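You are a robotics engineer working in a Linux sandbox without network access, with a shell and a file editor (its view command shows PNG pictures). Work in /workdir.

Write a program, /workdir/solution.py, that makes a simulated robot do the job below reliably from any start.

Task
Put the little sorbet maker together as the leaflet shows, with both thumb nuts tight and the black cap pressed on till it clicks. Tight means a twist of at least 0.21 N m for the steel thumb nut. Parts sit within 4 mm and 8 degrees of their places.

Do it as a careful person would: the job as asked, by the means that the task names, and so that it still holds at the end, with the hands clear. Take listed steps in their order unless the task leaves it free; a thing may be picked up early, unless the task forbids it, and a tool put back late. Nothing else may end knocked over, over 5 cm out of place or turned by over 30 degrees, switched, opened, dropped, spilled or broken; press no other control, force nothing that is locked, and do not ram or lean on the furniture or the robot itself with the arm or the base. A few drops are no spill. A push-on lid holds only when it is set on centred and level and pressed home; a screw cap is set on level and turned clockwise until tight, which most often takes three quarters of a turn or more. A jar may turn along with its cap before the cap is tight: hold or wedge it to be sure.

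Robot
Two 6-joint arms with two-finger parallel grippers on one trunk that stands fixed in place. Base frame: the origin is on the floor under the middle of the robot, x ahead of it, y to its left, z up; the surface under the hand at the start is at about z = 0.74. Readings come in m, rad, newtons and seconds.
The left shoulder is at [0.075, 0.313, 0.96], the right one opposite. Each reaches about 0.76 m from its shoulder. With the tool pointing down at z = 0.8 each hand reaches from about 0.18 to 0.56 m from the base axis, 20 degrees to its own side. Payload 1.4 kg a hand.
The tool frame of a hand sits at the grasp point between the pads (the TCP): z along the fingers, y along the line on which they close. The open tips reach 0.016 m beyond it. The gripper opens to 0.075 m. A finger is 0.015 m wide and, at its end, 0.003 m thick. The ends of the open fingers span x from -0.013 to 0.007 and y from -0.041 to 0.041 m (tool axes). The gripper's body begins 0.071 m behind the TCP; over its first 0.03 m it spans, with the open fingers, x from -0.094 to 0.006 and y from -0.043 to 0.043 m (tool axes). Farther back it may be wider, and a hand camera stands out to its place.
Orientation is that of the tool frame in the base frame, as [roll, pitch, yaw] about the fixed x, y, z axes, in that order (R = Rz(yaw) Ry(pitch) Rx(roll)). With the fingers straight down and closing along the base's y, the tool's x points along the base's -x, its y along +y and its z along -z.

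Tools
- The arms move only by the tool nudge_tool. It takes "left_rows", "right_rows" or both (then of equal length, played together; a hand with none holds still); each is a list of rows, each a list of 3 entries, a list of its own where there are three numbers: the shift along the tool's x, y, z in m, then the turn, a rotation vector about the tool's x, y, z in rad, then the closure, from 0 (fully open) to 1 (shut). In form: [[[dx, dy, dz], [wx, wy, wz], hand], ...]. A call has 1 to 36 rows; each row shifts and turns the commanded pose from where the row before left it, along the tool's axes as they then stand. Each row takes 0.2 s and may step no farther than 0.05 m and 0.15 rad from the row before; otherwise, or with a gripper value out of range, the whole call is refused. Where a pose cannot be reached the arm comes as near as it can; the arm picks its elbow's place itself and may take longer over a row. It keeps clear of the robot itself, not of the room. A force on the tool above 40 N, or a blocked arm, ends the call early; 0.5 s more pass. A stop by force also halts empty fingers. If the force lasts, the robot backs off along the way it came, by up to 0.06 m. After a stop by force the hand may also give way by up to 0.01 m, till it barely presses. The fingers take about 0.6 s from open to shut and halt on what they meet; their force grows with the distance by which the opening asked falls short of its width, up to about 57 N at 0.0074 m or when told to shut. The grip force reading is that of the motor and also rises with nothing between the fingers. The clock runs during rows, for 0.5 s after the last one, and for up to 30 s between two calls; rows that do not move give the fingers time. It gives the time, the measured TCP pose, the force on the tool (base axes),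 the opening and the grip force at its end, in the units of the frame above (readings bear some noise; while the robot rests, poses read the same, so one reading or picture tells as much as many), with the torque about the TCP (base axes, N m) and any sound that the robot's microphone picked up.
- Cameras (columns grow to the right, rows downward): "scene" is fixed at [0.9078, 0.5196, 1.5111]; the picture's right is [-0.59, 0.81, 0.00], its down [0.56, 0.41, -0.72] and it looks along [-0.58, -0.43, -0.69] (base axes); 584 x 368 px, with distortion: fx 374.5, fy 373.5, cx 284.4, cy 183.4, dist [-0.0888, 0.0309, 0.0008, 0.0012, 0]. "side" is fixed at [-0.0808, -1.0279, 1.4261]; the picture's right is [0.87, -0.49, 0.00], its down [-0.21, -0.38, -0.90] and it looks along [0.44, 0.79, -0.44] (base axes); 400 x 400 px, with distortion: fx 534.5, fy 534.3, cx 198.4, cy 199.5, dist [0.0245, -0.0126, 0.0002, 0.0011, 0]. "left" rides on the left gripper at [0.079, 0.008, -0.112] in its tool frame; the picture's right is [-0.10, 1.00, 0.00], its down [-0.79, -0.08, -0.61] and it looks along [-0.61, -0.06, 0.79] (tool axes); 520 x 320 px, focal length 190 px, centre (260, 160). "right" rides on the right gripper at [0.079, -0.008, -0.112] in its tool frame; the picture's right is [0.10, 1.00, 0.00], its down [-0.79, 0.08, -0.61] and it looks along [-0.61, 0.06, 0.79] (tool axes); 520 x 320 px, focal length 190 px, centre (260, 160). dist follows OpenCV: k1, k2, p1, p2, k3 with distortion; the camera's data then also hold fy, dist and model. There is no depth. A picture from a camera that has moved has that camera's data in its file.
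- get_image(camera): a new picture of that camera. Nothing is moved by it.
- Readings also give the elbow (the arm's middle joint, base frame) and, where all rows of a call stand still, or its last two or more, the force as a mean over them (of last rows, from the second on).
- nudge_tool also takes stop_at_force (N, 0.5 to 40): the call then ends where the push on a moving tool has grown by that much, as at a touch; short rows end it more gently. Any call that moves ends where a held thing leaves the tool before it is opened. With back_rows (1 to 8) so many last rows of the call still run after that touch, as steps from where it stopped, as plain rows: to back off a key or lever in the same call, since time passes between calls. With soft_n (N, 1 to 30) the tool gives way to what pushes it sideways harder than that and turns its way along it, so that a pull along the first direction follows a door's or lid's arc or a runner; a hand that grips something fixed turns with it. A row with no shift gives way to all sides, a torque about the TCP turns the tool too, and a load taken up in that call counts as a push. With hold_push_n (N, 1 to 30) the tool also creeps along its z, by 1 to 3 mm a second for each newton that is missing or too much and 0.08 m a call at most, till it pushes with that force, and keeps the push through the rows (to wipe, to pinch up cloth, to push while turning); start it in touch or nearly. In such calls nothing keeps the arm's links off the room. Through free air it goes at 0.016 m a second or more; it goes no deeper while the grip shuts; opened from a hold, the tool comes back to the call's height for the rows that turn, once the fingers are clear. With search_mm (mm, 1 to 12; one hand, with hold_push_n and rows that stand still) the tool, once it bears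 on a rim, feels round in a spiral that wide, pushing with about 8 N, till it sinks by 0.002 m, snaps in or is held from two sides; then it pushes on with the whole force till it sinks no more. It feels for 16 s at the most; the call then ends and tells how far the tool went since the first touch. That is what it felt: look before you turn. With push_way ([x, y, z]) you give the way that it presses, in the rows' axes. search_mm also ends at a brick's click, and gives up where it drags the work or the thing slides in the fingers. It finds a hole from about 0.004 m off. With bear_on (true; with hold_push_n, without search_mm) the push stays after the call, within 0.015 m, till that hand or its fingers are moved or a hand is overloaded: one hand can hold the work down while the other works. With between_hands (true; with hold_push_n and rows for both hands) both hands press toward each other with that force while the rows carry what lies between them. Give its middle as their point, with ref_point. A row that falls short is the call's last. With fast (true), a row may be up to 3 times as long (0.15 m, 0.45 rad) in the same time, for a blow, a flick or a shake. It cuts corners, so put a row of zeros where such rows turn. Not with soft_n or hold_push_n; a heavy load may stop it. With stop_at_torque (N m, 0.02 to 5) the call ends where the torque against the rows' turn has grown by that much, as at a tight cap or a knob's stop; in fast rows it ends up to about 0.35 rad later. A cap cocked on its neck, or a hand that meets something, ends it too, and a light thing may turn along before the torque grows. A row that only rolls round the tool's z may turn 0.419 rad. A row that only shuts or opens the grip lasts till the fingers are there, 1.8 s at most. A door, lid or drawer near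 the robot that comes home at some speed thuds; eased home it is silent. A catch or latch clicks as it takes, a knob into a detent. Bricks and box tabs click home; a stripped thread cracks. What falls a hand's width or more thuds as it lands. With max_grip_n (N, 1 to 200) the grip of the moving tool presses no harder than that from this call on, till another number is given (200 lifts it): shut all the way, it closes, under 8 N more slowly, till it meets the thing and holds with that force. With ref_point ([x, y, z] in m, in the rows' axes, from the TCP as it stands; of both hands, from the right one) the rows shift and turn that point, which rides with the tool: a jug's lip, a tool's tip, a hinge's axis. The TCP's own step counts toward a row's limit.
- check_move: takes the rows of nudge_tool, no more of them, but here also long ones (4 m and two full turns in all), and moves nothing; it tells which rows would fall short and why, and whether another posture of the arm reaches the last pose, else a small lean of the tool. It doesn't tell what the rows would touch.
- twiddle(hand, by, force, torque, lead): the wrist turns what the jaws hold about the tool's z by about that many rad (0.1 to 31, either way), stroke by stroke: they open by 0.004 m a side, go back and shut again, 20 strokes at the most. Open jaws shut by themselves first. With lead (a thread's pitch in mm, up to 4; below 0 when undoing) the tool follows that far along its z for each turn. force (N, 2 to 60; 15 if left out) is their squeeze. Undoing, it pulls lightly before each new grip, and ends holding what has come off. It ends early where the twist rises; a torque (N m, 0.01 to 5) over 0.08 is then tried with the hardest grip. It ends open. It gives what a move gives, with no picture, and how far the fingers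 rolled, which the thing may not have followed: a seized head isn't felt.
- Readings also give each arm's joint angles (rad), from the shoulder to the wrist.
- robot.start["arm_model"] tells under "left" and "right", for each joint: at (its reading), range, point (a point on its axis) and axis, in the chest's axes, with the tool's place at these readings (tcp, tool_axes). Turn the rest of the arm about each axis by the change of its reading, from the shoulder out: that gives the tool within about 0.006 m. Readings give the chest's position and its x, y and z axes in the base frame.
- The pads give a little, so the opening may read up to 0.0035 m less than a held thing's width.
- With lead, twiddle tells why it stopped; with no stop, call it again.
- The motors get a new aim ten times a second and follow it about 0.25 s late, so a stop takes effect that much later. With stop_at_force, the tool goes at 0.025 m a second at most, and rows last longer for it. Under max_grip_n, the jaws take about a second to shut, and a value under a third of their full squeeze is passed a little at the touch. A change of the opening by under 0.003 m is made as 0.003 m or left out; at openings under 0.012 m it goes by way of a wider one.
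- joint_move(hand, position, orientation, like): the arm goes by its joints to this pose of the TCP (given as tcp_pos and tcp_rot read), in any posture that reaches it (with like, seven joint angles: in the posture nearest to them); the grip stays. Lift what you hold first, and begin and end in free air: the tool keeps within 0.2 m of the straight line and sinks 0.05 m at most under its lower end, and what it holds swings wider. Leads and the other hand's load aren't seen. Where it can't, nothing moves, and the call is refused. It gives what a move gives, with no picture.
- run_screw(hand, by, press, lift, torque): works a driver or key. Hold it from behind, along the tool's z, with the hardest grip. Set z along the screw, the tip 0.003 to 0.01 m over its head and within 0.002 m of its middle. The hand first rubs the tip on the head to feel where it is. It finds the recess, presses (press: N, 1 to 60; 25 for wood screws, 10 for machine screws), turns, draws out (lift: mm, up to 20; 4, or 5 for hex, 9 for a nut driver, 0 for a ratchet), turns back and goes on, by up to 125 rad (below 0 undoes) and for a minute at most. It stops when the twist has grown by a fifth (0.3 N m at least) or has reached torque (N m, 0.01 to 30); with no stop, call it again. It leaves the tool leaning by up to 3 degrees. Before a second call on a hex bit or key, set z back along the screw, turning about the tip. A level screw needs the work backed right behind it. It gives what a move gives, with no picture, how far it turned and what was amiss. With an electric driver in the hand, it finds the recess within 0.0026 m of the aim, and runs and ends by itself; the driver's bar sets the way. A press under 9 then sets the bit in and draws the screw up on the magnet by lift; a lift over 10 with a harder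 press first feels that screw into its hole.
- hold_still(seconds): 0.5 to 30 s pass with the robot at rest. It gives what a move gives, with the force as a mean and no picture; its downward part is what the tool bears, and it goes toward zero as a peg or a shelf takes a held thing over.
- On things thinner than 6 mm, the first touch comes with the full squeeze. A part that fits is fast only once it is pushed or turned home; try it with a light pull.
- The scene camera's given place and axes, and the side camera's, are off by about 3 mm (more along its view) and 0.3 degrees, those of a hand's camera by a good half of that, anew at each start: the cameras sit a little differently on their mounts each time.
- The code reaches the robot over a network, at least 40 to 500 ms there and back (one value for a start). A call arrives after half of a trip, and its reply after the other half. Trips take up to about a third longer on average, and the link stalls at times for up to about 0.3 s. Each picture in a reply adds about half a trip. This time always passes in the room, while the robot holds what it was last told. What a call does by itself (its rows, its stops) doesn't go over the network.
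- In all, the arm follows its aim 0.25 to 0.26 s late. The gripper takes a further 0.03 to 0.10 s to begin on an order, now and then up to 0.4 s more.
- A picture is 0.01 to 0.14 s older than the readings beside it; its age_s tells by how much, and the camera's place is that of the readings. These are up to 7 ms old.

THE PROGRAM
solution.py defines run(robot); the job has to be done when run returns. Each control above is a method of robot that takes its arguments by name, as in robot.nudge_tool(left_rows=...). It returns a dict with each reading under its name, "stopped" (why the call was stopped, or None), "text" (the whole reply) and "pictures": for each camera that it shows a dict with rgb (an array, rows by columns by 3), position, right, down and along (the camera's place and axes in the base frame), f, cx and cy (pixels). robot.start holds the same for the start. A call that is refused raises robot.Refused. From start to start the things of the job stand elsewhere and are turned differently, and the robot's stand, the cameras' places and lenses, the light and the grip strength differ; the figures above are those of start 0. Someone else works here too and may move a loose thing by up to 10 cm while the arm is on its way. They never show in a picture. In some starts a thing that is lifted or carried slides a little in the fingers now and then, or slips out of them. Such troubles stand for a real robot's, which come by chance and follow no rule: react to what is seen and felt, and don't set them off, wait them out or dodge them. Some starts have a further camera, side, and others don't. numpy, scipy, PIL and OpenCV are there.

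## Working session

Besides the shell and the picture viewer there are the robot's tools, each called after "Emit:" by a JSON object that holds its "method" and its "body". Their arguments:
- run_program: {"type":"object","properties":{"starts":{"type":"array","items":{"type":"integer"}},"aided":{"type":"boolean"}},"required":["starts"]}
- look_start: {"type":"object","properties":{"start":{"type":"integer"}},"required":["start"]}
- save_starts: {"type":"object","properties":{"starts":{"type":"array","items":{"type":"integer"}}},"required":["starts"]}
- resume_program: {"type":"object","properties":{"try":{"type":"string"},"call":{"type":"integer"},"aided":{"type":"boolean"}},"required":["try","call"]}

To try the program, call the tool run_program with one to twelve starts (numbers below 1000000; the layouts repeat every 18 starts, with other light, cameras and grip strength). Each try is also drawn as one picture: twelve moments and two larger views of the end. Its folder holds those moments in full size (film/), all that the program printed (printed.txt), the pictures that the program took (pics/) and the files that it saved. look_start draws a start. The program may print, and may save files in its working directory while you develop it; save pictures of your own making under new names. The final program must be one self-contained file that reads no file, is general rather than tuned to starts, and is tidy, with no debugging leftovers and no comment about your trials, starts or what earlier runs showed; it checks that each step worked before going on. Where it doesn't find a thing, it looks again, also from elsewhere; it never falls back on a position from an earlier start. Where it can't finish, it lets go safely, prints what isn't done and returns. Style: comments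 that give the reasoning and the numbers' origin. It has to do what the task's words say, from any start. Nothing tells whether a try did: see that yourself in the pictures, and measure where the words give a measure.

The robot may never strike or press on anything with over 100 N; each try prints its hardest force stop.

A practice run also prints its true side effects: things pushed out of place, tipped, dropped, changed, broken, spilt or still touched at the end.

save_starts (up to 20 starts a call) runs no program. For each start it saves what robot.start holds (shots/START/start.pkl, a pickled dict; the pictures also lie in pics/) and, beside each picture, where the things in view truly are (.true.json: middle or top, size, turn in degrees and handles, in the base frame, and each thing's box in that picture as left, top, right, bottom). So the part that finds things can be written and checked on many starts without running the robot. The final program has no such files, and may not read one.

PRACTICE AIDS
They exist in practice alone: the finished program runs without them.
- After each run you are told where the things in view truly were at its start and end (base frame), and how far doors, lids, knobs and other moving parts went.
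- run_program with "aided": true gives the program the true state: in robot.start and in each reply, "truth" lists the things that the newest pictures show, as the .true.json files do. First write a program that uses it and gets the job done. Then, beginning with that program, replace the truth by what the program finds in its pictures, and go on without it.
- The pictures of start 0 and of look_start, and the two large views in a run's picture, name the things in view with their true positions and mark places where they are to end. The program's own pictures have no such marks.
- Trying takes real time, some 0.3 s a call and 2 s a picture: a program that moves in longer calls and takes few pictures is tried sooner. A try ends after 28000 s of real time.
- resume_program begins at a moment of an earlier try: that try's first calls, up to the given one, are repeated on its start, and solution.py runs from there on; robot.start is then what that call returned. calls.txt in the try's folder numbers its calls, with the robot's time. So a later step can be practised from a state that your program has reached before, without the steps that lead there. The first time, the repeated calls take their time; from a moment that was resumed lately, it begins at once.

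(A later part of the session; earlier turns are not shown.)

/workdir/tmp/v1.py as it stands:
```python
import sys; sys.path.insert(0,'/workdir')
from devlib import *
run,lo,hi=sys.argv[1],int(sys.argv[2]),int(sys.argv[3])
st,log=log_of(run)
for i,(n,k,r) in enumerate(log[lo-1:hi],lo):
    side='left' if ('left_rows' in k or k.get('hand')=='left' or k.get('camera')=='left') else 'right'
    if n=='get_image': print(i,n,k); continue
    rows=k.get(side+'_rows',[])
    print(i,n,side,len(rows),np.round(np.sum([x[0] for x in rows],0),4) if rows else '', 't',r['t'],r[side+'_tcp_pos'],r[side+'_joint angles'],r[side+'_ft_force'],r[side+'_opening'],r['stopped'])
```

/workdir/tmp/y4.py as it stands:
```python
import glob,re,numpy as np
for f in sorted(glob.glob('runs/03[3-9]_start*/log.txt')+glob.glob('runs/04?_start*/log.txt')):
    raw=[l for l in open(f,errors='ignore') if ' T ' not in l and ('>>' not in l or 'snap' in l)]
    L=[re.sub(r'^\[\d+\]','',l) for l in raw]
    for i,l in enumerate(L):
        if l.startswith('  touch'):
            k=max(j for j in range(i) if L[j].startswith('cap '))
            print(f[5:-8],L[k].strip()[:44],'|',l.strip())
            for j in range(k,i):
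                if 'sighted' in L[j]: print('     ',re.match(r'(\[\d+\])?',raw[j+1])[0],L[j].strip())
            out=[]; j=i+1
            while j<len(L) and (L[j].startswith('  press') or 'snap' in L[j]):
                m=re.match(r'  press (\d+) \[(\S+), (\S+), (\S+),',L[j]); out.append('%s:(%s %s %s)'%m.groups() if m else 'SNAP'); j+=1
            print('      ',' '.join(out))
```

```bash
cd /workdir && awk '/checkpoint 6crank/{p=1} p' runs/043_start169/log.txt | sed 's/^\(\[[0-9]*\]\)\+/&/' | grep -v -e "measured \(can\|lid\|bridge\|nut\|dasher\)" | cut -c1-200; grep -n -i "trouble" runs/043_start169/log.txt | cut -c1-100
```

```text
== checkpoint 6crank call 474 t 1218.6 real 2892
cap left 3.2 width 22.0 pitch 18 18 sweep 0 t 1218.6
  sighted cap [-1.0, -0.6, -0.0, -0.0, -0.0, 0.0] 0.75 17
[89]  sighted pail [-0.6, 0.6, 0.2, 3.4, 1.3, 3.3] 0.71 372
[90]  sighted cap [-0.8, -1.7, 0.0, 0.0, -0.0, 0.0] 0.63 26
[91]  sighted cap [-0.0, 0.2, -0.0, 0.1, 0.0, -0.0] 0.72 43
[92]   arrive [-0.3, 0.3, -0.1, -0.5, -2.7, 1.6] [-0.7, -1.4, 3.3, -3.3, 1.5, -2.7] [0.6, 1.1, -4.0, -0.6, 0.7, -0.3]
  at pick [-0.2, 0.3, 0.3] [0.2, -0.3, -0.3, -0.4, -3.1, 0.6]
  closed [0.3, -0.1, -0.2, 2.5, -0.5, 2.5] 0.0208 54.0
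  lifted [0.0, 0.1, -0.5, 3.5, -2.5, 2.9] 0.0208 [-0.4, 0.3, -2.4]
  sighted pail [0.1, -0.4, -0.5, 0.0, 1.8, -4.2] 0.83 301
[93]  observer options 60 [ 0.29 -0.42  0.77  0.08  0.81 -0.45] [-171.3, -283.3, 60.5] 2.0
  sighted pail [-0.9, -0.6, -0.4, -0.4, 1.2, -9.6] 0.9 171
[94]  reconsider [-0.1, -0.2, -0.6, 3.1, -3.8, 0.0] 0.76 [0.0, 0.0, -1.2, 35.1, -73.0, 0.4] 0.8 22
  measured cap [-0.2, -0.2, -0.7, 1.0, -1.3, 0.0] 0.76 22 [1.6, -2.9, 236.0, -4.0, -12.4, -2353.6] 
  measured pail [0.0, 0.0, 0.3, -0.4, -0.3, 8.6] 0.85 187 ([468.4, 55.5, 738.5], 0.4, [-0.9, -0.9, -3.0, 2.9, 0.7, -1.3]) 
  measured crank [0.3, 0.2, 0.5, 4.2, -0.3, 10.4] 0.74 265 [-0.3, -1.2, 184.2, 48.7, 58.1, -1556.6] 
[95]   arrive [-0.1, -0.5, 0.5, -5.7, 0.1, 1.4] [0.4, -1.8, -0.0, -1.5, -4.0, -1.7] [0.4, 1.1, -3.2, -0.4, -0.3, 0.4]
  sighted pail [0.6, 0.7, -0.3, 0.3, 0.1, -4.8] 0.87 202
[96]  reconsider [-0.0, -0.1, -0.2, 2.7, -3.5, 0.0] 0.78 [0.2, 0.0, -0.4, 23.7, -49.0, 0.3] 0.81 22
  measured cap [-0.1, -0.1, -0.1, 0.1, 0.0, -0.0] 0.78 21 [-1.4, -1.4, 219.1, -5.5, 0.8, -2356.7] 
  measured pail [0.0, -0.0, 0.4, -0.4, -0.9, 5.7] 0.84 210 ([469.1, 56.1, 738.7], 1.0, [-0.7, -0.7, -2.6, 2.4, 0.4, -1.1]) 
  measured crank [0.1, 0.2, 0.6, 5.2, 0.0, 8.0] 0.7 286 [-0.3, -1.2, 184.2, 50.2, 58.2, -1556.2] 
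[97]    trim [[-0.5, -1.0]] [4.9]
    trim [[0.4, -2.0]] [4.0]
    trim [[-0.5, 0.4]] [4.1]
    trim [[-0.9, 0.9]] [4.0]
    trim [[1.5, -1.0]] [5.0]
    trim [[-0.2, 0.5]] [4.7]
    trim [[-2.0, 1.0]] [4.2]
    trim [[0.3, -0.5]] [5.3]
    trim [[1.2, -1.2]] [5.2]
  dip crank 30.0 [[0.4, 1.3, 0.5]] [-6.5, 6.0, -0.8]
  rubbed [-0.6, 1.7, -5.8, 7.5, 13.4, 2.1]
  sink crank 30.0 -8.6
  seat [1.1, -0.9, 0.3, -5.5, -6.3, -1.5] [4.0, -4.0, 3.5]
  tug [2.6, -2.5] 5.8
  seat [1.3, 0.0, -0.4, -3.9, -11.0, 2.3] [-2.3, 2.2, 1.8]
  sighted pail [0.2, 0.6, -0.5, 0.2, -1.1, -8.5] 0.9 180
[98]  reconsider [0.7, 0.1, -0.6, 0.0, -0.6, 0.0] 0.71 [0.8, 0.1, -0.4, 4.0, 9.9, -10.7] 0.7 45
  measured cap [0.7, 0.2, -0.5, 0.3, -1.9, 0.0] 0.72 45 [0.2, -0.9, 204.2, -9.5, -13.9, -2354.7] 
  measured pail [-0.0, 0.0, 0.3, -0.3, -1.0, 9.3] 0.85 191 ([469.0, 56.7, 738.5], 1.1, [-0.4, -1.1, -2.7, 1.6, -0.7, 0.2]) 
  measured crank [-0.5, 0.6, 0.5, 1.8, -1.0, 2.3] 0.7 273 [0.0, -0.6, 184.2, 46.9, 59.8, -1565.6] 
[99]  adopt? [0.2, -0.9, -0.8, -12.9, 2.7, 1.4]
cap left 4.5 width 0.0 pitch 20 False sweep 0 t 1307.5
  sighted pail [-0.5, -0.5, 0.1, 2.2, 2.7, 0.7] 0.69 427
[100]  sighted pail [0.3, -0.1, 0.1, -0.2, 0.8, -6.3] 0.79 159
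[101]  sighted cap [0.3, 0.3, -0.1, -0.1, 0.1, 0.0] 0.69 41
[102]   arrive [-0.1, 0.1, -3.4, 3.5, 8.1, -1.8] [0.5, 6.6, 1.9, 0.3, -2.0, 1.9] [0.3, 2.4, -4.8, 1.6, -0.2, 0.4]
   arrive [0.0, -0.8, -2.2, -4.8, 5.4, -1.3] [1.1, 1.9, 5.7, -5.6, -7.4, -0.1] [0.2, 1.7, -5.0, 1.5, 0.0, 0.2]
   arrive [0.6, 0.5, -3.6, 7.2, 7.5, -2.5] [0.8, 10.8, -4.7, 4.1, 1.0, 3.9] [0.1, 1.5, -5.6, 2.1, 0.8, 0.2]
  at pick [-1.4, 0.1, 0.9] [0.0, 0.8, -1.2, 4.8, 7.5, 0.3]
  touch [-0.9, 1.0, 0.3] 32.7
  press 4 [-1.7, 0.2, -1.3, 3.8, 5.9, -1.5] [0.8, -0.9, 3.0] [ 0.001  0.023  0.006  0.016  0.001 -0.001]
  press 8 [-1.9, 0.2, -2.2, 4.2, 9.0, -1.8] [2.8, -2.5, 7.9] [ 0.001  0.043  0.021  0.031  0.002 -0.   ]
  press 12 [-2.2, 0.2, -3.4, 5.0, 10.9, -3.7] [-1.8, 1.1, 9.9] [ 0.001  0.067  0.03   0.053  0.003 -0.001]
  press 16 [-2.7, 0.4, -4.8, 9.6, 16.4, -2.9] [-4.2, 2.6, 10.9] [ 0.001  0.083  0.049  0.064  0.001 -0.001]
  press 20 [-4.0, 1.0, -6.4, 12.5, 22.7, -4.8] [-3.2, 2.1, 15.2] [ 0.001  0.106  0.059  0.079  0.002 -0.002]
  press 25 [-4.5, 1.8, -8.2, 16.3, 30.8, -2.6] [-0.8, 0.6, 21.5] [-0.001  0.123  0.076  0.09   0.003 -0.001]
  press 29 [-5.9, 1.9, -10.4, 22.7, 40.0, -3.8] [-3.6, 2.7, 21.8] [ 0.001  0.139  0.094  0.099  0.002 -0.   ]
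  press 33 [-5.8, 2.4, -15.6, 23.0, 43.1, -4.0] [-5.3, 2.4, 24.5] [-0.001  0.162  0.086  0.135  0.004 -0.003]
   >> 1350.1 stopped in row 2 (left hand): the arm was blocked (hand on something outside); the commanded pose is now the measured one ['stops so far: 1', 'stopped in row 2 (left hand): the arm was bl
   >> 1351.0 None ['stops so far: 1'] ['stops so far']
  press 44 [-0.1, -1.6, -1.6, -3.7, -1.5, -3.1] [0.1, 0.6, 1.3] [-0.002  0.005 -0.006  0.002  0.001 -0.001]
   >> 1352.6 None ['stops so far: 1'] ['stops so far']
Trouble: the cap has not clicked t 1352.6
   >> 1353.8 None ['stops so far: 1'] ['stops so far']
   >> 1354.7 None ['stops so far: 1'] ['stops so far']
   >> 1355.5 None ['stops so far: 1'] ['stops so far']
   >> 1361.2 None ['stops so far: 1'] ['stops so far']
   >> 1362.0 None ['stops so far: 1'] ['stops so far']
   >> 1369.0 None ['stops so far: 1'] ['stops so far']
   >> 1372.1 None ['stops so far: 1'] ['stops so far']
   >> 1375.2 None ['stops so far: 1'] ['stops so far']
  locate cap 0.02 [91.4, -120.7, -187.2, 183.7, 626.9, 1124.8] 35 0.6384230516066282
[103]Traceback (most recent call last):
  File "solution.py", line 2738, in run
    job.do(undone[0])
    ~~~~~~^^^^^^^^^^^
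  File "solution.py", line 2712, in do
    if self.advance(step, keep_hold):
       ~~~~~~~~~~~~^^^^^^^^^^^^^^^^^
  File "solution.py", line 2686, in advance
    raise DeadEnd(f"no way was found to take the {step.shape.name}")
<run_path>.DeadEnd: no way was found to take the cap

Stopped: no way was found to take the cap. Not done: the cap pressed on.
   >> 1410.8 None ['stops so far: 1'] ['stops so far']
   >> 1411.7 None ['stops so far: 1'] ['stops so far']
== end t 1411.7 calls 556 real 3563 cpu 403 rss 377
183:Trouble: the left arm did not get where it was sent (stopped in row 5 (left hand): the held thin
524:Trouble: the cap has not clicked t 1352.6
```

```bash
cd /workdir && cat tmp/v2.py; python3 tmp/v1.py 043_start169 515 556 | cut -c1-210
```

```text
import sys; sys.path.insert(0,'/workdir')
from devlib import *
run=sys.argv[1]
st,log=log_of(run)
for i in map(int,sys.argv[2:]):
    n,k,r=log[i-1]; print(i,n,k); print(r['text']); print({a:b for a,b in r.items() if a not in('text','pictures','truth') and not a.startswith(('left','right'))})
515 nudge_tool left 5 [ 0.013   0.0022 -0.0315] t 1307.5 [0.4574, 0.0523, 1.0086] [0.747, 0.532, 0.0, 1.138, 1.278, 1.866, -1.894] [-4.8, 4.5, -2.8] 0.0377 None
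516 get_image {'camera': 'left'}
517 get_image {'camera': 'right'}
518 nudge_tool right 27 [ 0.1118 -0.462  -0.2007] t 1315.5 [0.2233, -0.5279, 1.0561] [-0.949, -0.147, 0.0, 1.667, 1.204, 1.569, -0.003] [-1.3, 2.3, -3.4] 0.0447 None
519 joint_move right 0  t 1316.3 [0.2224, -0.5285, 1.0561] [-0.953, -0.147, 0.0, 1.667, 1.203, 1.569, -0.003] [-1.1, 2.7, -2.4] 0.0447 None
520 nudge_tool left 28 [ 0.1228 -0.1272 -0.0473] t 1322.8 [0.4086, 0.0806, 1.0274] [0.553, 0.356, 0.0, 1.222, 1.159, 1.58, 0.106] [3.3, -2.9, 3.4] 0.0 None
521 get_image {'camera': 'left'}
522 nudge_tool left 7 [-0.0533 -0.005   0.0286] t 1325.1 [0.4596, 0.0499, 1.0276] [0.552, 0.667, 0.0, 0.745, 1.319, 1.578, 0.108] [-7.4, 4.2, -5.3] 0.0 None
523 joint_move left 0  t 1325.9 [0.4601, 0.0494, 1.0279] [0.552, 0.674, 0.0, 0.731, 1.326, 1.578, 0.11] [-3.1, 1.5, -2.2] 0.0 None
524 get_image {'camera': 'left'}
525 nudge_tool left 7 [0.0047 0.0005 0.0112] t 1328.3 [0.4604, 0.0496, 1.0064] [0.552, 0.646, 0.0, 0.867, 1.234, 1.576, 0.103] [6.6, -4.8, 3.7] 0.0 None
526 nudge_tool left 10 [-0.      0.0001 -0.0004] t 1330.9 [0.4605, 0.0487, 1.0077] [0.55, 0.642, 0.0, 0.867, 1.229, 1.571, 0.105] [2.3, -1.7, 1.6] 0.0 None
527 nudge_tool left 10 [ 0.0002  0.0003 -0.0003] t 1333.6 [0.4611, 0.05, 1.0062] [0.55, 0.651, 0.0, 0.857, 1.239, 1.578, 0.101] [6.5, -4.9, 2.6] 0.0 None
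528 nudge_tool left 4 [0.0078 0.     0.0181] t 1335.0 [0.4617, 0.0489, 0.989] [0.552, 0.625, 0.0, 0.974, 1.145, 1.578, 0.103] [7.4, -4.1, 3.2] 0.0 None
529 nudge_tool left 2 [ 0.0007 -0.001  -0.001 ] t 1336.0 [0.4601, 0.0495, 0.9886] [0.552, 0.618, 0.0, 0.986, 1.141, 1.578, 0.105] [5.9, -3.8, 2.0] 0.0 None
530 nudge_tool left 4 [0.0023 0.0001 0.0055] t 1337.5 [0.4602, 0.049, 0.9883] [0.553, 0.606, 0.0, 1.009, 1.121, 1.578, 0.106] [6.0, -3.7, 5.2] 0.0 None
531 nudge_tool left 4 [0.0102 0.0013 0.0106] t 1338.9 [0.4585, 0.0492, 0.9869] [0.555, 0.604, 0.0, 1.016, 1.122, 1.578, 0.105] [0.8, -0.9, 3.0] 0.0 None
532 nudge_tool left 4 [0.0115 0.001  0.0117] t 1340.3 [0.4583, 0.0492, 0.986] [0.553, 0.606, 0.0, 1.016, 1.124, 1.578, 0.105] [2.8, -2.5, 7.9] 0.0 None
533 nudge_tool left 4 [0.0111 0.0009 0.0115] t 1341.7 [0.458, 0.0491, 0.9848] [0.555, 0.607, 0.0, 1.018, 1.122, 1.576, 0.105] [-1.8, 1.1, 9.9] 0.0 None
534 nudge_tool left 4 [0.0109 0.0009 0.0115] t 1343.1 [0.4575, 0.0493, 0.9833] [0.555, 0.611, 0.0, 1.016, 1.127, 1.576, 0.105] [-4.2, 2.6, 10.9] 0.0 None
535 nudge_tool left 4 [0.0105 0.0009 0.0115] t 1344.5 [0.4562, 0.0499, 0.9816] [0.555, 0.613, 0.0, 1.019, 1.129, 1.576, 0.103] [-3.2, 2.1, 15.2] 0.0 None
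536 nudge_tool left 4 [0.0103 0.0009 0.0113] t 1346.0 [0.4557, 0.0507, 0.9796] [0.553, 0.616, 0.0, 1.019, 1.133, 1.576, 0.105] [-0.8, 0.6, 21.5] 0.0 None
537 nudge_tool left 4 [0.0099 0.0008 0.0111] t 1347.4 [0.4543, 0.0507, 0.9773] [0.557, 0.623, 0.0, 1.016, 1.141, 1.576, 0.105] [-3.6, 2.7, 21.8] 0.0 None
538 nudge_tool left 4 [0.0097 0.0008 0.0111] t 1348.8 [0.4544, 0.0512, 0.9721] [0.555, 0.623, 0.0, 1.037, 1.126, 1.574, 0.105] [-5.3, 2.4, 24.5] 0.0 None
539 nudge_tool left 2 [0.026  0.0022 0.0291] t 1350.1 [0.4596, 0.0465, 0.9847] [0.557, 0.606, 0.0, 1.021, 1.108, 1.576, 0.106] [1.7, -2.0, 8.2] 0.0 stopped in row 2 (left hand): the arm was blocked (hand on som
540 joint_move left 0  t 1351.0 [0.4601, 0.0474, 0.9868] [0.555, 0.604, 0.0, 1.019, 1.11, 1.576, 0.106] [0.1, 0.6, 1.3] 0.0 None
541 nudge_tool left 5 [-0.0129  0.0001 -0.0312] t 1352.6 [0.4603, 0.0483, 1.0214] [0.553, 0.654, 0.0, 0.792, 1.283, 1.576, 0.105] [-7.3, 5.3, -5.3] 0.0 None
542 nudge_tool left 2 [-0.001   0.0005 -0.0027] t 1353.8 [0.4609, 0.0479, 1.0235] [0.553, 0.658, 0.0, 0.78, 1.286, 1.576, 0.106] [2.9, -1.2, 3.2] 0.016 None
543 nudge_tool left 1 [ 0.      0.     -0.0001] t 1354.7 [0.4609, 0.0479, 1.0234] [0.553, 0.658, 0.0, 0.78, 1.288, 1.576, 0.106] [0.2, -0.5, 0.1] 0.016 None
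544 nudge_tool right 1 [ 0.0005  0.0016 -0.0005] t 1355.5 [0.2234, -0.5292, 1.0571] [-0.953, -0.147, 0.0, 1.663, 1.201, 1.569, -0.005] [1.2, -2.2, 3.1] 0.0447 None
545 nudge_tool left 25 [ 0.1471  0.5747 -0.1202] t 1361.2 [0.2237, 0.5283, 1.0567] [-0.946, -0.147, 0.0, 1.665, 1.203, 1.574, 0.0] [3.5, 2.1, 2.5] 0.016 None
546 joint_move left 0  t 1362.0 [0.2237, 0.5282, 1.0566] [-0.946, -0.147, 0.0, 1.665, 1.203, 1.574, 0.0] [2.7, 2.8, 3.2] 0.016 None
547 nudge_tool left 24 [ 0.2454 -0.5022 -0.03  ] t 1369.0 [0.2842, 0.0259, 0.9719] [1.014, -0.194, 0.0, 2.201, 0.428, 2.051, 0.946] [0.1, 0.2, 2.5] 0.016 None
548 get_image {'camera': 'left'}
549 nudge_tool left 10 [-0.0002 -0.0005  0.0003] t 1372.1 [0.2837, 0.0247, 0.9721] [1.016, -0.19, 0.0, 2.197, 0.431, 2.051, 0.948] [0.9, -0.5, 3.0] 0.016 None
550 get_image {'camera': 'left'}
551 nudge_tool left 10 [-0.0001 -0.0004  0.0003] t 1375.2 [0.2835, 0.0259, 0.9727] [1.014, -0.195, 0.0, 2.201, 0.431, 2.051, 0.944] [-0.5, -0.8, 2.0] 0.016 None
552 get_image {'camera': 'left'}
553 nudge_tool left 24 [-0.2254  0.5136  0.0043] t 1410.8 [0.224, 0.5278, 1.0542] [-0.948, -0.145, 0.0, 1.672, 1.199, 1.567, -0.003] [-1.9, -3.8, -6.3] 0.016 None
554 joint_move left 0  t 1411.7 [0.2239, 0.5277, 1.055] [-0.949, -0.145, 0.0, 1.669, 1.201, 1.567, -0.003] [-0.5, -3.6, -3.4] 0.016 None
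555 get_image {'camera': 'scene'}
556 get_image {'camera': 'side'}
```

```bash
cd /workdir && python3 tmp/y4.py | grep -v sighted | tail -96 | cut -c1-260
```

```text
036_start128 cap left 5.8 width 0.0 pitch 24 False sweep  | touch [-0.2, 0.8, 0.9] 31.3
       4:(-1.2 -0.4 -1.1) 8:(-1.8 -0.6 -1.9) 12:(-2.4 0.4 -2.9) 16:(-2.7 0.3 -3.3) SNAP 20:(-3.9 1.0 -5.6)
036_start138 cap left 8.6 width 0.0 pitch 36 False sweep  | touch [-0.8, -0.0, 0.6] 29.5
       4:(-0.2 1.0 -0.5) 7:(-0.4 1.9 -1.7) 11:(-1.7 4.0 -3.0) 15:(-2.2 4.8 -4.3) 18:(-4.0 5.0 -5.5) SNAP 22:(-4.2 5.5 -8.5)
036_start139 cap right 12.4 width 0.0 pitch 40 False swee | touch [-0.6, 0.4, 0.9] 28.2
       4:(-0.6 -1.0 -1.2) 7:(-2.1 -1.3 -2.6) 11:(-2.5 -1.7 -4.3) SNAP 14:(-4.0 -1.1 -6.6)
036_start141 cap left 9.1 width 0.0 pitch 36 False sweep  | touch [-0.8, -1.5, 1.1] 29.3
       4:(-0.6 0.9 -0.8) 7:(-1.6 0.8 -2.2) 11:(-1.5 1.6 -3.2) SNAP 15:(-2.0 3.5 -5.2)
036_start143 cap left 5.8 width 0.0 pitch 24 False sweep  | touch [0.2, 0.9, 0.0] 31.2
       4:(-1.8 -1.2 -0.9) 8:(-1.6 0.4 -2.0) 12:(-2.3 0.8 -3.1) 16:(-2.9 1.8 -4.0) SNAP 20:(-3.2 1.8 -5.8)
037_start137 cap left 6.6 width 0.0 pitch 32 False sweep  | touch [0.2, 0.7, 1.2] 30.6
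       4:(-3.1 0.2 -2.4) 8:(-4.0 -0.7 -3.8) 11:(-5.3 -0.6 -5.2) 15:(-8.0 -0.9 -6.7) 19:(-9.5 -0.4 -8.2) 23:(-10.3 -0.8 -10.1) 27:(-11.2 -0.8 -12.2) 31:(-11.6 -1.0 -17.5) 38:(-3.8 -1.4 -2.0)
037_start137 cap left 6.4 width 0.0 pitch 28 False sweep  | touch [-1.5, -0.1, -0.2] 30.8
       4:(-1.8 1.9 -2.0) 8:(-2.4 1.3 -2.8) 12:(-4.4 1.8 -4.4) 15:(-5.9 1.7 -5.9) 19:(-6.1 1.5 -7.0) 23:(-6.7 1.7 -8.4) 27:(-7.5 2.4 -11.3) 31:(-8.5 1.3 -16.0) 38:(-1.2 1.6 -1.3)
037_start137 cap left 6.6 width 0.0 pitch 32 False sweep  | touch [-0.8, -0.1, 0.8] 30.7
       4:(-0.2 1.7 -1.0) 8:(-2.8 0.9 -3.5) 12:(-3.6 0.9 -4.8) 15:(-5.2 1.0 -6.5) 19:(-6.4 1.6 -8.1) 23:(-7.4 1.3 -9.3) 27:(-8.3 1.7 -11.7) 31:(-9.0 1.1 -17.0) 38:(-1.2 1.7 -2.7) SNAP
038_start137 cap left 6.7 width 0.0 pitch 32 False sweep  | touch [-0.3, -0.2, 0.4] 30.6
       4:(-3.5 1.9 -3.0) 8:(-3.9 2.1 -4.3) 11:(-6.6 2.0 -6.5) 15:(-8.5 2.3 -8.5) 19:(-9.2 2.7 -9.7) 23:(-10.8 2.7 -12.3) 27:(-11.8 4.1 -15.1)
038_start137 cap left 6.9 width 0.0 pitch 32 False sweep  | touch [-0.4, -0.8, -0.3] 30.5
       4:(-0.5 0.4 -1.1) 8:(-0.6 0.7 -2.3) 11:(-0.8 1.3 -3.5) 15:(-2.4 1.7 -5.2) SNAP 19:(-2.6 1.6 -5.9)
039_start129 cap right 3.2 width 0.0 pitch 16 False sweep | touch [-0.3, -0.7, -0.3] 36.1
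       5:(-0.6 0.2 -0.9) 9:(-0.9 -0.1 -1.9) 14:(-2.0 -0.3 -2.4) 18:(-2.7 -0.6 -4.1) SNAP 23:(-2.2 -0.5 -5.1)
039_start130 cap left 3.2 width 0.0 pitch 20 False sweep  | touch [-0.8, -0.3, -0.4] 36.1
       5:(0.2 0.5 -0.5) 9:(-1.4 0.9 -1.6) 14:(-1.8 1.0 -2.6) 18:(-2.9 1.1 -3.3) SNAP 23:(-3.3 2.6 -6.0)
039_start131 cap right 3.6 width 0.0 pitch 20 False sweep | touch [-0.8, 0.2, 1.1] 35.1
       4:(0.1 -0.6 -0.1) 9:(0.3 -1.4 -1.0) 13:(-0.7 -0.6 -1.6) 18:(-0.8 -1.9 -2.3) 22:(-1.8 -2.3 -3.1) SNAP 26:(-2.8 -3.8 -7.1)
039_start132 cap right 2.9 width 0.0 pitch 16 False sweep | touch [-1.2, -1.6, 0.3] 36.4
       5:(0.1 -0.7 -1.0) 9:(-0.2 -0.6 -2.2) 14:(-0.8 0.1 -3.6) 18:(-1.9 -0.5 -5.0) 23:(-2.4 -0.3 -6.0) SNAP 27:(-3.4 -0.4 -8.4)
039_start133 cap left 4.3 width 0.0 pitch 20 False sweep  | touch [-0.7, 0.7, 0.3] 33.0
       4:(-0.8 0.5 -1.4) 8:(-0.7 0.8 -2.6) 12:(-1.5 0.2 -3.6) 16:(-2.8 1.0 -5.3) SNAP 21:(-2.5 0.5 -6.7)
039_start134 cap left 2.3 width 0.0 pitch 16 False sweep  | touch [-0.3, -0.4, -0.1] 39.8
       5:(0.1 -0.0 -0.6) 10:(-0.1 0.7 -1.4) 15:(0.1 1.2 -2.3) 20:(-0.7 1.7 -3.1) 25:(-1.9 2.4 -4.4) SNAP 30:(-3.7 3.2 -10.0)
039_start135 cap right 2.0 width 0.0 pitch 12 False sweep | touch [-1.2, 0.5, 0.0] 41.1
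       5:(0.3 -0.3 -0.5) 10:(-0.4 0.3 -1.6) 15:(-0.8 0.3 -2.4) 21:(-0.7 0.3 -2.8) 26:(-2.7 0.3 -4.6) SNAP 31:(-2.7 -0.6 -8.3)
039_start136 cap right 2.1 width 0.0 pitch 12 False sweep | touch [-0.5, -0.6, -0.0] 40.7
       5:(-0.2 -0.3 -0.8) 10:(-0.6 -0.1 -1.8) 15:(-0.8 0.7 -2.4) 20:(-0.7 -0.8 -3.9) SNAP 25:(-0.7 -0.2 -5.5)
040_start142 cap right 2.3 width 0.0 pitch 16 False sweep | touch [-0.3, -0.8, -0.1] 39.6
       5:(-0.1 -0.4 -0.5) 10:(-0.3 -0.3 -1.3) 15:(-0.7 0.3 -2.3) SNAP 20:(-0.6 -0.5 -3.8)
040_start144 cap right 3.5 width 0.0 pitch 20 False sweep | touch [-1.1, -0.2, 0.7] 34.9
       4:(-0.3 -0.4 -1.0) 9:(-1.1 -0.9 -2.0) SNAP 13:(-1.3 -0.9 -3.7)
040_start145 cap right 8.2 width 0.0 pitch 36 False sweep | touch [-1.2, 0.4, 0.9] 29.7
       4:(0.2 -0.9 -0.6) 7:(-0.4 -1.0 -1.9) 11:(-0.9 -1.3 -3.1) 15:(-2.9 -2.5 -4.5) 19:(-4.0 -2.7 -5.7) SNAP 22:(-4.7 -2.5 -8.3)
040_start146 cap left 5.6 width 0.0 pitch 24 False sweep  | touch [-0.4, -1.1, 0.3] 31.4
       4:(-0.4 0.8 -0.6) 8:(-1.3 1.7 -1.9) 12:(-2.7 1.8 -3.0) 16:(-3.7 1.8 -3.5) 20:(-5.2 2.7 -4.8) SNAP 24:(-5.3 2.4 -6.6)
040_start147 cap right 3.1 width 0.0 pitch 16 False sweep | touch [-1.2, -0.7, -0.2] 36.2
       5:(-0.4 -0.7 -0.6) 9:(0.1 -1.4 -1.5) 14:(-0.4 -1.8 -2.2) 18:(-1.6 -2.3 -3.7) 23:(-2.0 -2.3 -4.5) 27:(-3.2 -3.6 -6.5) 32:(-3.5 -3.4 -10.8) SNAP 36:(-3.7 -3.5 -11.7)
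040_start148 cap left 3.2 width 0.0 pitch 20 False sweep  | touch [0.2, 0.6, 0.3] 36.0
       5:(-0.4 0.9 -0.8) 9:(-1.5 1.6 -1.8) 14:(-1.9 2.0 -2.6) 18:(-2.4 2.0 -3.3) 23:(-3.6 3.7 -4.7) 27:(-5.2 4.2 -8.8) SNAP 32:(-5.2 3.8 -11.7)
040_start149 cap right 3.5 width 0.0 pitch 20 False sweep | touch [-1.0, -0.6, 0.3] 35.2
       4:(0.0 -1.0 -0.7) 9:(-0.3 -1.2 -1.2) 13:(-0.9 -0.8 -1.8) 18:(-1.2 -1.6 -2.4) 22:(-2.5 -3.3 -4.0) SNAP 26:(-4.5 -3.7 -6.7)
041_start151 cap left 4.4 width 0.0 pitch 20 False sweep  | touch [-0.8, 0.6, 0.3] 32.9
       4:(-1.5 1.0 -1.6) 8:(-2.2 0.7 -2.4) 12:(-2.8 1.3 -4.0) 16:(-3.4 2.3 -5.5) 21:(-4.3 1.8 -6.8) 25:(-5.1 2.8 -9.2) 29:(-5.7 3.0 -10.8) 33:(-5.8 3.1 -15.2) SNAP 44:(-1.6 0.1 -1.7)
041_start152 cap left 2.3 width 0.0 pitch 16 False sweep  | touch [-1.1, 1.1, -0.4] 39.7
       5:(-0.6 0.6 -0.4) 10:(-1.1 0.3 -1.4) 15:(-2.2 1.4 -2.7) 20:(-2.4 1.8 -3.4) SNAP 25:(-2.3 1.3 -4.5)
041_start153 cap right 2.0 width 0.0 pitch 12 False sweep | touch [-0.5, 0.5, -0.4] 41.3
       5:(-0.3 0.3 -0.5) 10:(-0.6 0.1 -1.3) 15:(-1.2 0.6 -2.2) SNAP 21:(-1.3 0.5 -3.6)
041_start154 cap right 2.1 width 0.0 pitch 12 False sweep | touch [-0.3, -0.7, -0.2] 40.7
       5:(-0.5 0.7 -1.1) 10:(-0.4 0.3 -1.9) 15:(-1.4 -0.1 -4.0) SNAP 20:(-0.4 -0.2 -4.6)
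041_start155 cap left 6.7 width 0.0 pitch 32 False sweep  | touch [-0.4, 0.6, 0.2] 30.5
       4:(-1.6 -0.7 -1.1) 8:(-1.9 -0.8 -2.8) 11:(-2.9 -0.7 -4.2) 15:(-4.4 -1.4 -5.0) 19:(-6.0 0.2 -6.9) SNAP 23:(-6.8 -0.2 -9.9)
041_start156 cap left 8.6 width 0.0 pitch 36 False sweep  | touch [0.5, -1.0, 0.9] 29.5
       4:(-0.6 1.1 -1.0) 7:(-0.8 3.0 -2.6) 11:(-0.8 4.2 -3.4) 15:(-1.7 4.5 -4.6) 18:(-2.4 4.5 -5.4) 22:(-3.2 5.0 -7.9) SNAP 26:(-3.5 6.4 -11.5)
041_start157 cap right 13.2 width 0.0 pitch 44 False swee | touch [0.7, 1.1, 1.2] 28.3
       4:(-0.7 -0.5 -1.3) 7:(-0.7 -2.6 -2.9) 11:(-2.1 -2.6 -4.6) 14:(-3.1 -2.9 -5.8) 18:(-3.9 -2.7 -6.7) SNAP 21:(-4.5 -2.9 -9.0)
042_start150 cap right 2.9 width 0.0 pitch 16 False sweep | touch [-0.7, -1.2, 0.7] 36.5
       5:(-0.5 0.5 -0.9) 9:(-0.4 0.4 -2.1) 14:(-1.3 0.5 -3.0) 18:(-1.7 1.1 -4.2) 23:(-2.1 0.1 -6.3) SNAP 27:(-3.2 -0.6 -8.6)
042_start158 cap left 3.8 width 0.0 pitch 20 False sweep  | touch [-1.4, -0.2, 0.4] 34.0
       4:(-0.4 0.8 -0.9) 9:(0.1 1.2 -2.0) 13:(-1.1 1.2 -3.8) 17:(-0.5 1.5 -4.6) 21:(-2.2 1.7 -6.3) 26:(-3.8 3.1 -8.8) 30:(-4.1 3.5 -10.5) 34:(-3.5 4.8 -15.8) SNAP 44:(0.2 0.8 -1.6)
042_start159 cap left 8.8 width 0.0 pitch 36 False sweep  | touch [-0.6, -0.5, 0.7] 29.4
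       4:(-0.1 0.8 -1.1) 7:(-1.6 1.6 -2.0) 11:(-1.8 2.2 -3.4) 15:(-2.6 1.9 -4.3) 18:(-2.9 3.4 -5.4) 22:(-3.4 2.9 -6.6) 26:(-4.2 5.0 -9.4) SNAP 29:(-5.2 4.8 -15.4)
042_start160 cap right 2.3 width 0.0 pitch 16 False sweep | touch [0.6, -0.6, -0.1] 39.6
       5:(-0.1 -0.7 -0.8) 10:(-0.4 -0.7 -1.3) 15:(-0.7 -1.2 -2.3) 20:(-2.3 -0.8 -4.3) SNAP 25:(-2.9 -2.3 -6.2)
042_start161 cap left 5.8 width 0.0 pitch 24 False sweep  | touch [-1.2, -0.3, 0.1] 31.2
       4:(-0.9 0.2 -1.1) 8:(-1.0 1.6 -2.0) 12:(-2.0 1.0 -3.2) 16:(-2.6 1.2 -4.2) 20:(-3.7 2.7 -5.4) 23:(-5.4 4.2 -8.2) 27:(-5.9 4.2 -9.4) 31:(-5.9 4.1 -14.5) SNAP 44:(-1.0 0.4 -1.7)
042_start162 cap right 3.6 width 0.0 pitch 20 False sweep | touch [0.3, 0.1, -0.2] 34.8
       4:(-0.0 -0.8 -1.0) 9:(-0.6 -0.4 -2.0) 13:(-1.0 -1.4 -3.0) 17:(-1.3 -1.5 -3.9) 22:(-2.6 -2.3 -5.2) SNAP 26:(-3.1 -3.4 -7.8)
042_start163 cap right 8.1 width 0.0 pitch 36 False sweep | touch [-0.1, 0.5, 0.5] 29.8
       4:(0.2 -1.2 -0.6) 7:(-0.5 -1.6 -1.7) 11:(-1.8 -1.0 -3.0) 15:(-3.2 -0.9 -4.2) 19:(-3.2 -2.2 -5.2) SNAP 22:(-3.3 -3.1 -7.4)
042_start164 cap left 5.6 width 0.0 pitch 24 False sweep  | touch [-0.6, -0.4, 0.2] 31.5
       4:(-0.1 1.2 -1.1) 8:(-0.4 1.1 -2.0) 12:(-0.4 1.3 -2.3) 16:(-1.3 1.3 -3.6) 20:(-2.9 2.0 -5.0) 24:(-4.3 2.5 -7.0) SNAP 28:(-3.9 2.8 -9.3)
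043_start165 cap right 3.2 width 0.0 pitch 16 False sweep | touch [-0.6, -1.3, 0.3] 36.1
       5:(-0.5 0.7 -0.6) 9:(-1.4 -0.1 -1.7) SNAP 14:(-1.8 -0.4 -3.2)
043_start166 cap left 3.2 width 0.0 pitch 16 False sweep  | touch [0.3, 0.5, -0.2] 36.1
       5:(-1.0 -0.0 -0.5) 9:(-1.7 0.3 -1.6) 14:(-1.9 0.6 -2.5) SNAP 18:(-2.2 0.9 -4.2)
043_start167 cap right 3.4 width 0.0 pitch 20 False sweep | touch [-1.3, 0.7, 0.3] 35.6
       4:(-0.1 -0.7 -0.5) 9:(-0.5 -0.6 -1.5) 13:(-0.6 -0.9 -1.9) 18:(-1.2 -1.4 -2.9) SNAP 22:(-1.6 -2.5 -4.4)
043_start168 cap right 3.0 width 0.0 pitch 16 False sweep | touch [-0.4, 0.4, -0.4] 36.2
       5:(-0.5 0.4 -1.0) 9:(-0.5 -0.0 -2.1) 14:(-1.0 0.2 -3.1) SNAP 18:(-1.2 0.7 -5.0)
043_start169 cap left 4.5 width 0.0 pitch 20 False sweep  | touch [-0.9, 1.0, 0.3] 32.7
       4:(-1.7 0.2 -1.3) 8:(-1.9 0.2 -2.2) 12:(-2.2 0.2 -3.4) 16:(-2.7 0.4 -4.8) 20:(-4.0 1.0 -6.4) 25:(-4.5 1.8 -8.2) 29:(-5.9 1.9 -10.4) 33:(-5.8 2.4 -15.6) 44:(-0.1 -1.6 -1.6)
043_start170 cap left 2.3 width 0.0 pitch 16 False sweep  | touch [0.6, 1.6, -0.4] 39.7
       5:(-0.5 0.1 -0.5) 10:(-1.0 0.5 -1.5) 15:(-1.8 2.1 -2.8) SNAP 20:(-2.6 2.2 -4.2)
043_start171 cap right 2.0 width 0.0 pitch 12 False sweep | touch [-0.6, 0.0, -0.1] 41.2
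       5:(-0.5 0.8 -0.7) 10:(-0.3 0.2 -1.6) 15:(-1.2 1.3 -2.8) 21:(-1.9 0.9 -3.7) SNAP 26:(-1.5 1.0 -5.2)
043_start172 cap right 2.1 width 0.0 pitch 12 False sweep | touch [0.2, -0.5, -0.3] 40.7
       5:(-0.2 -0.0 -1.0) 10:(-0.3 -0.1 -1.7) 15:(-0.1 -0.3 -2.5) 20:(-0.6 -0.3 -3.7) SNAP 25:(-0.8 -0.1 -5.2)
```

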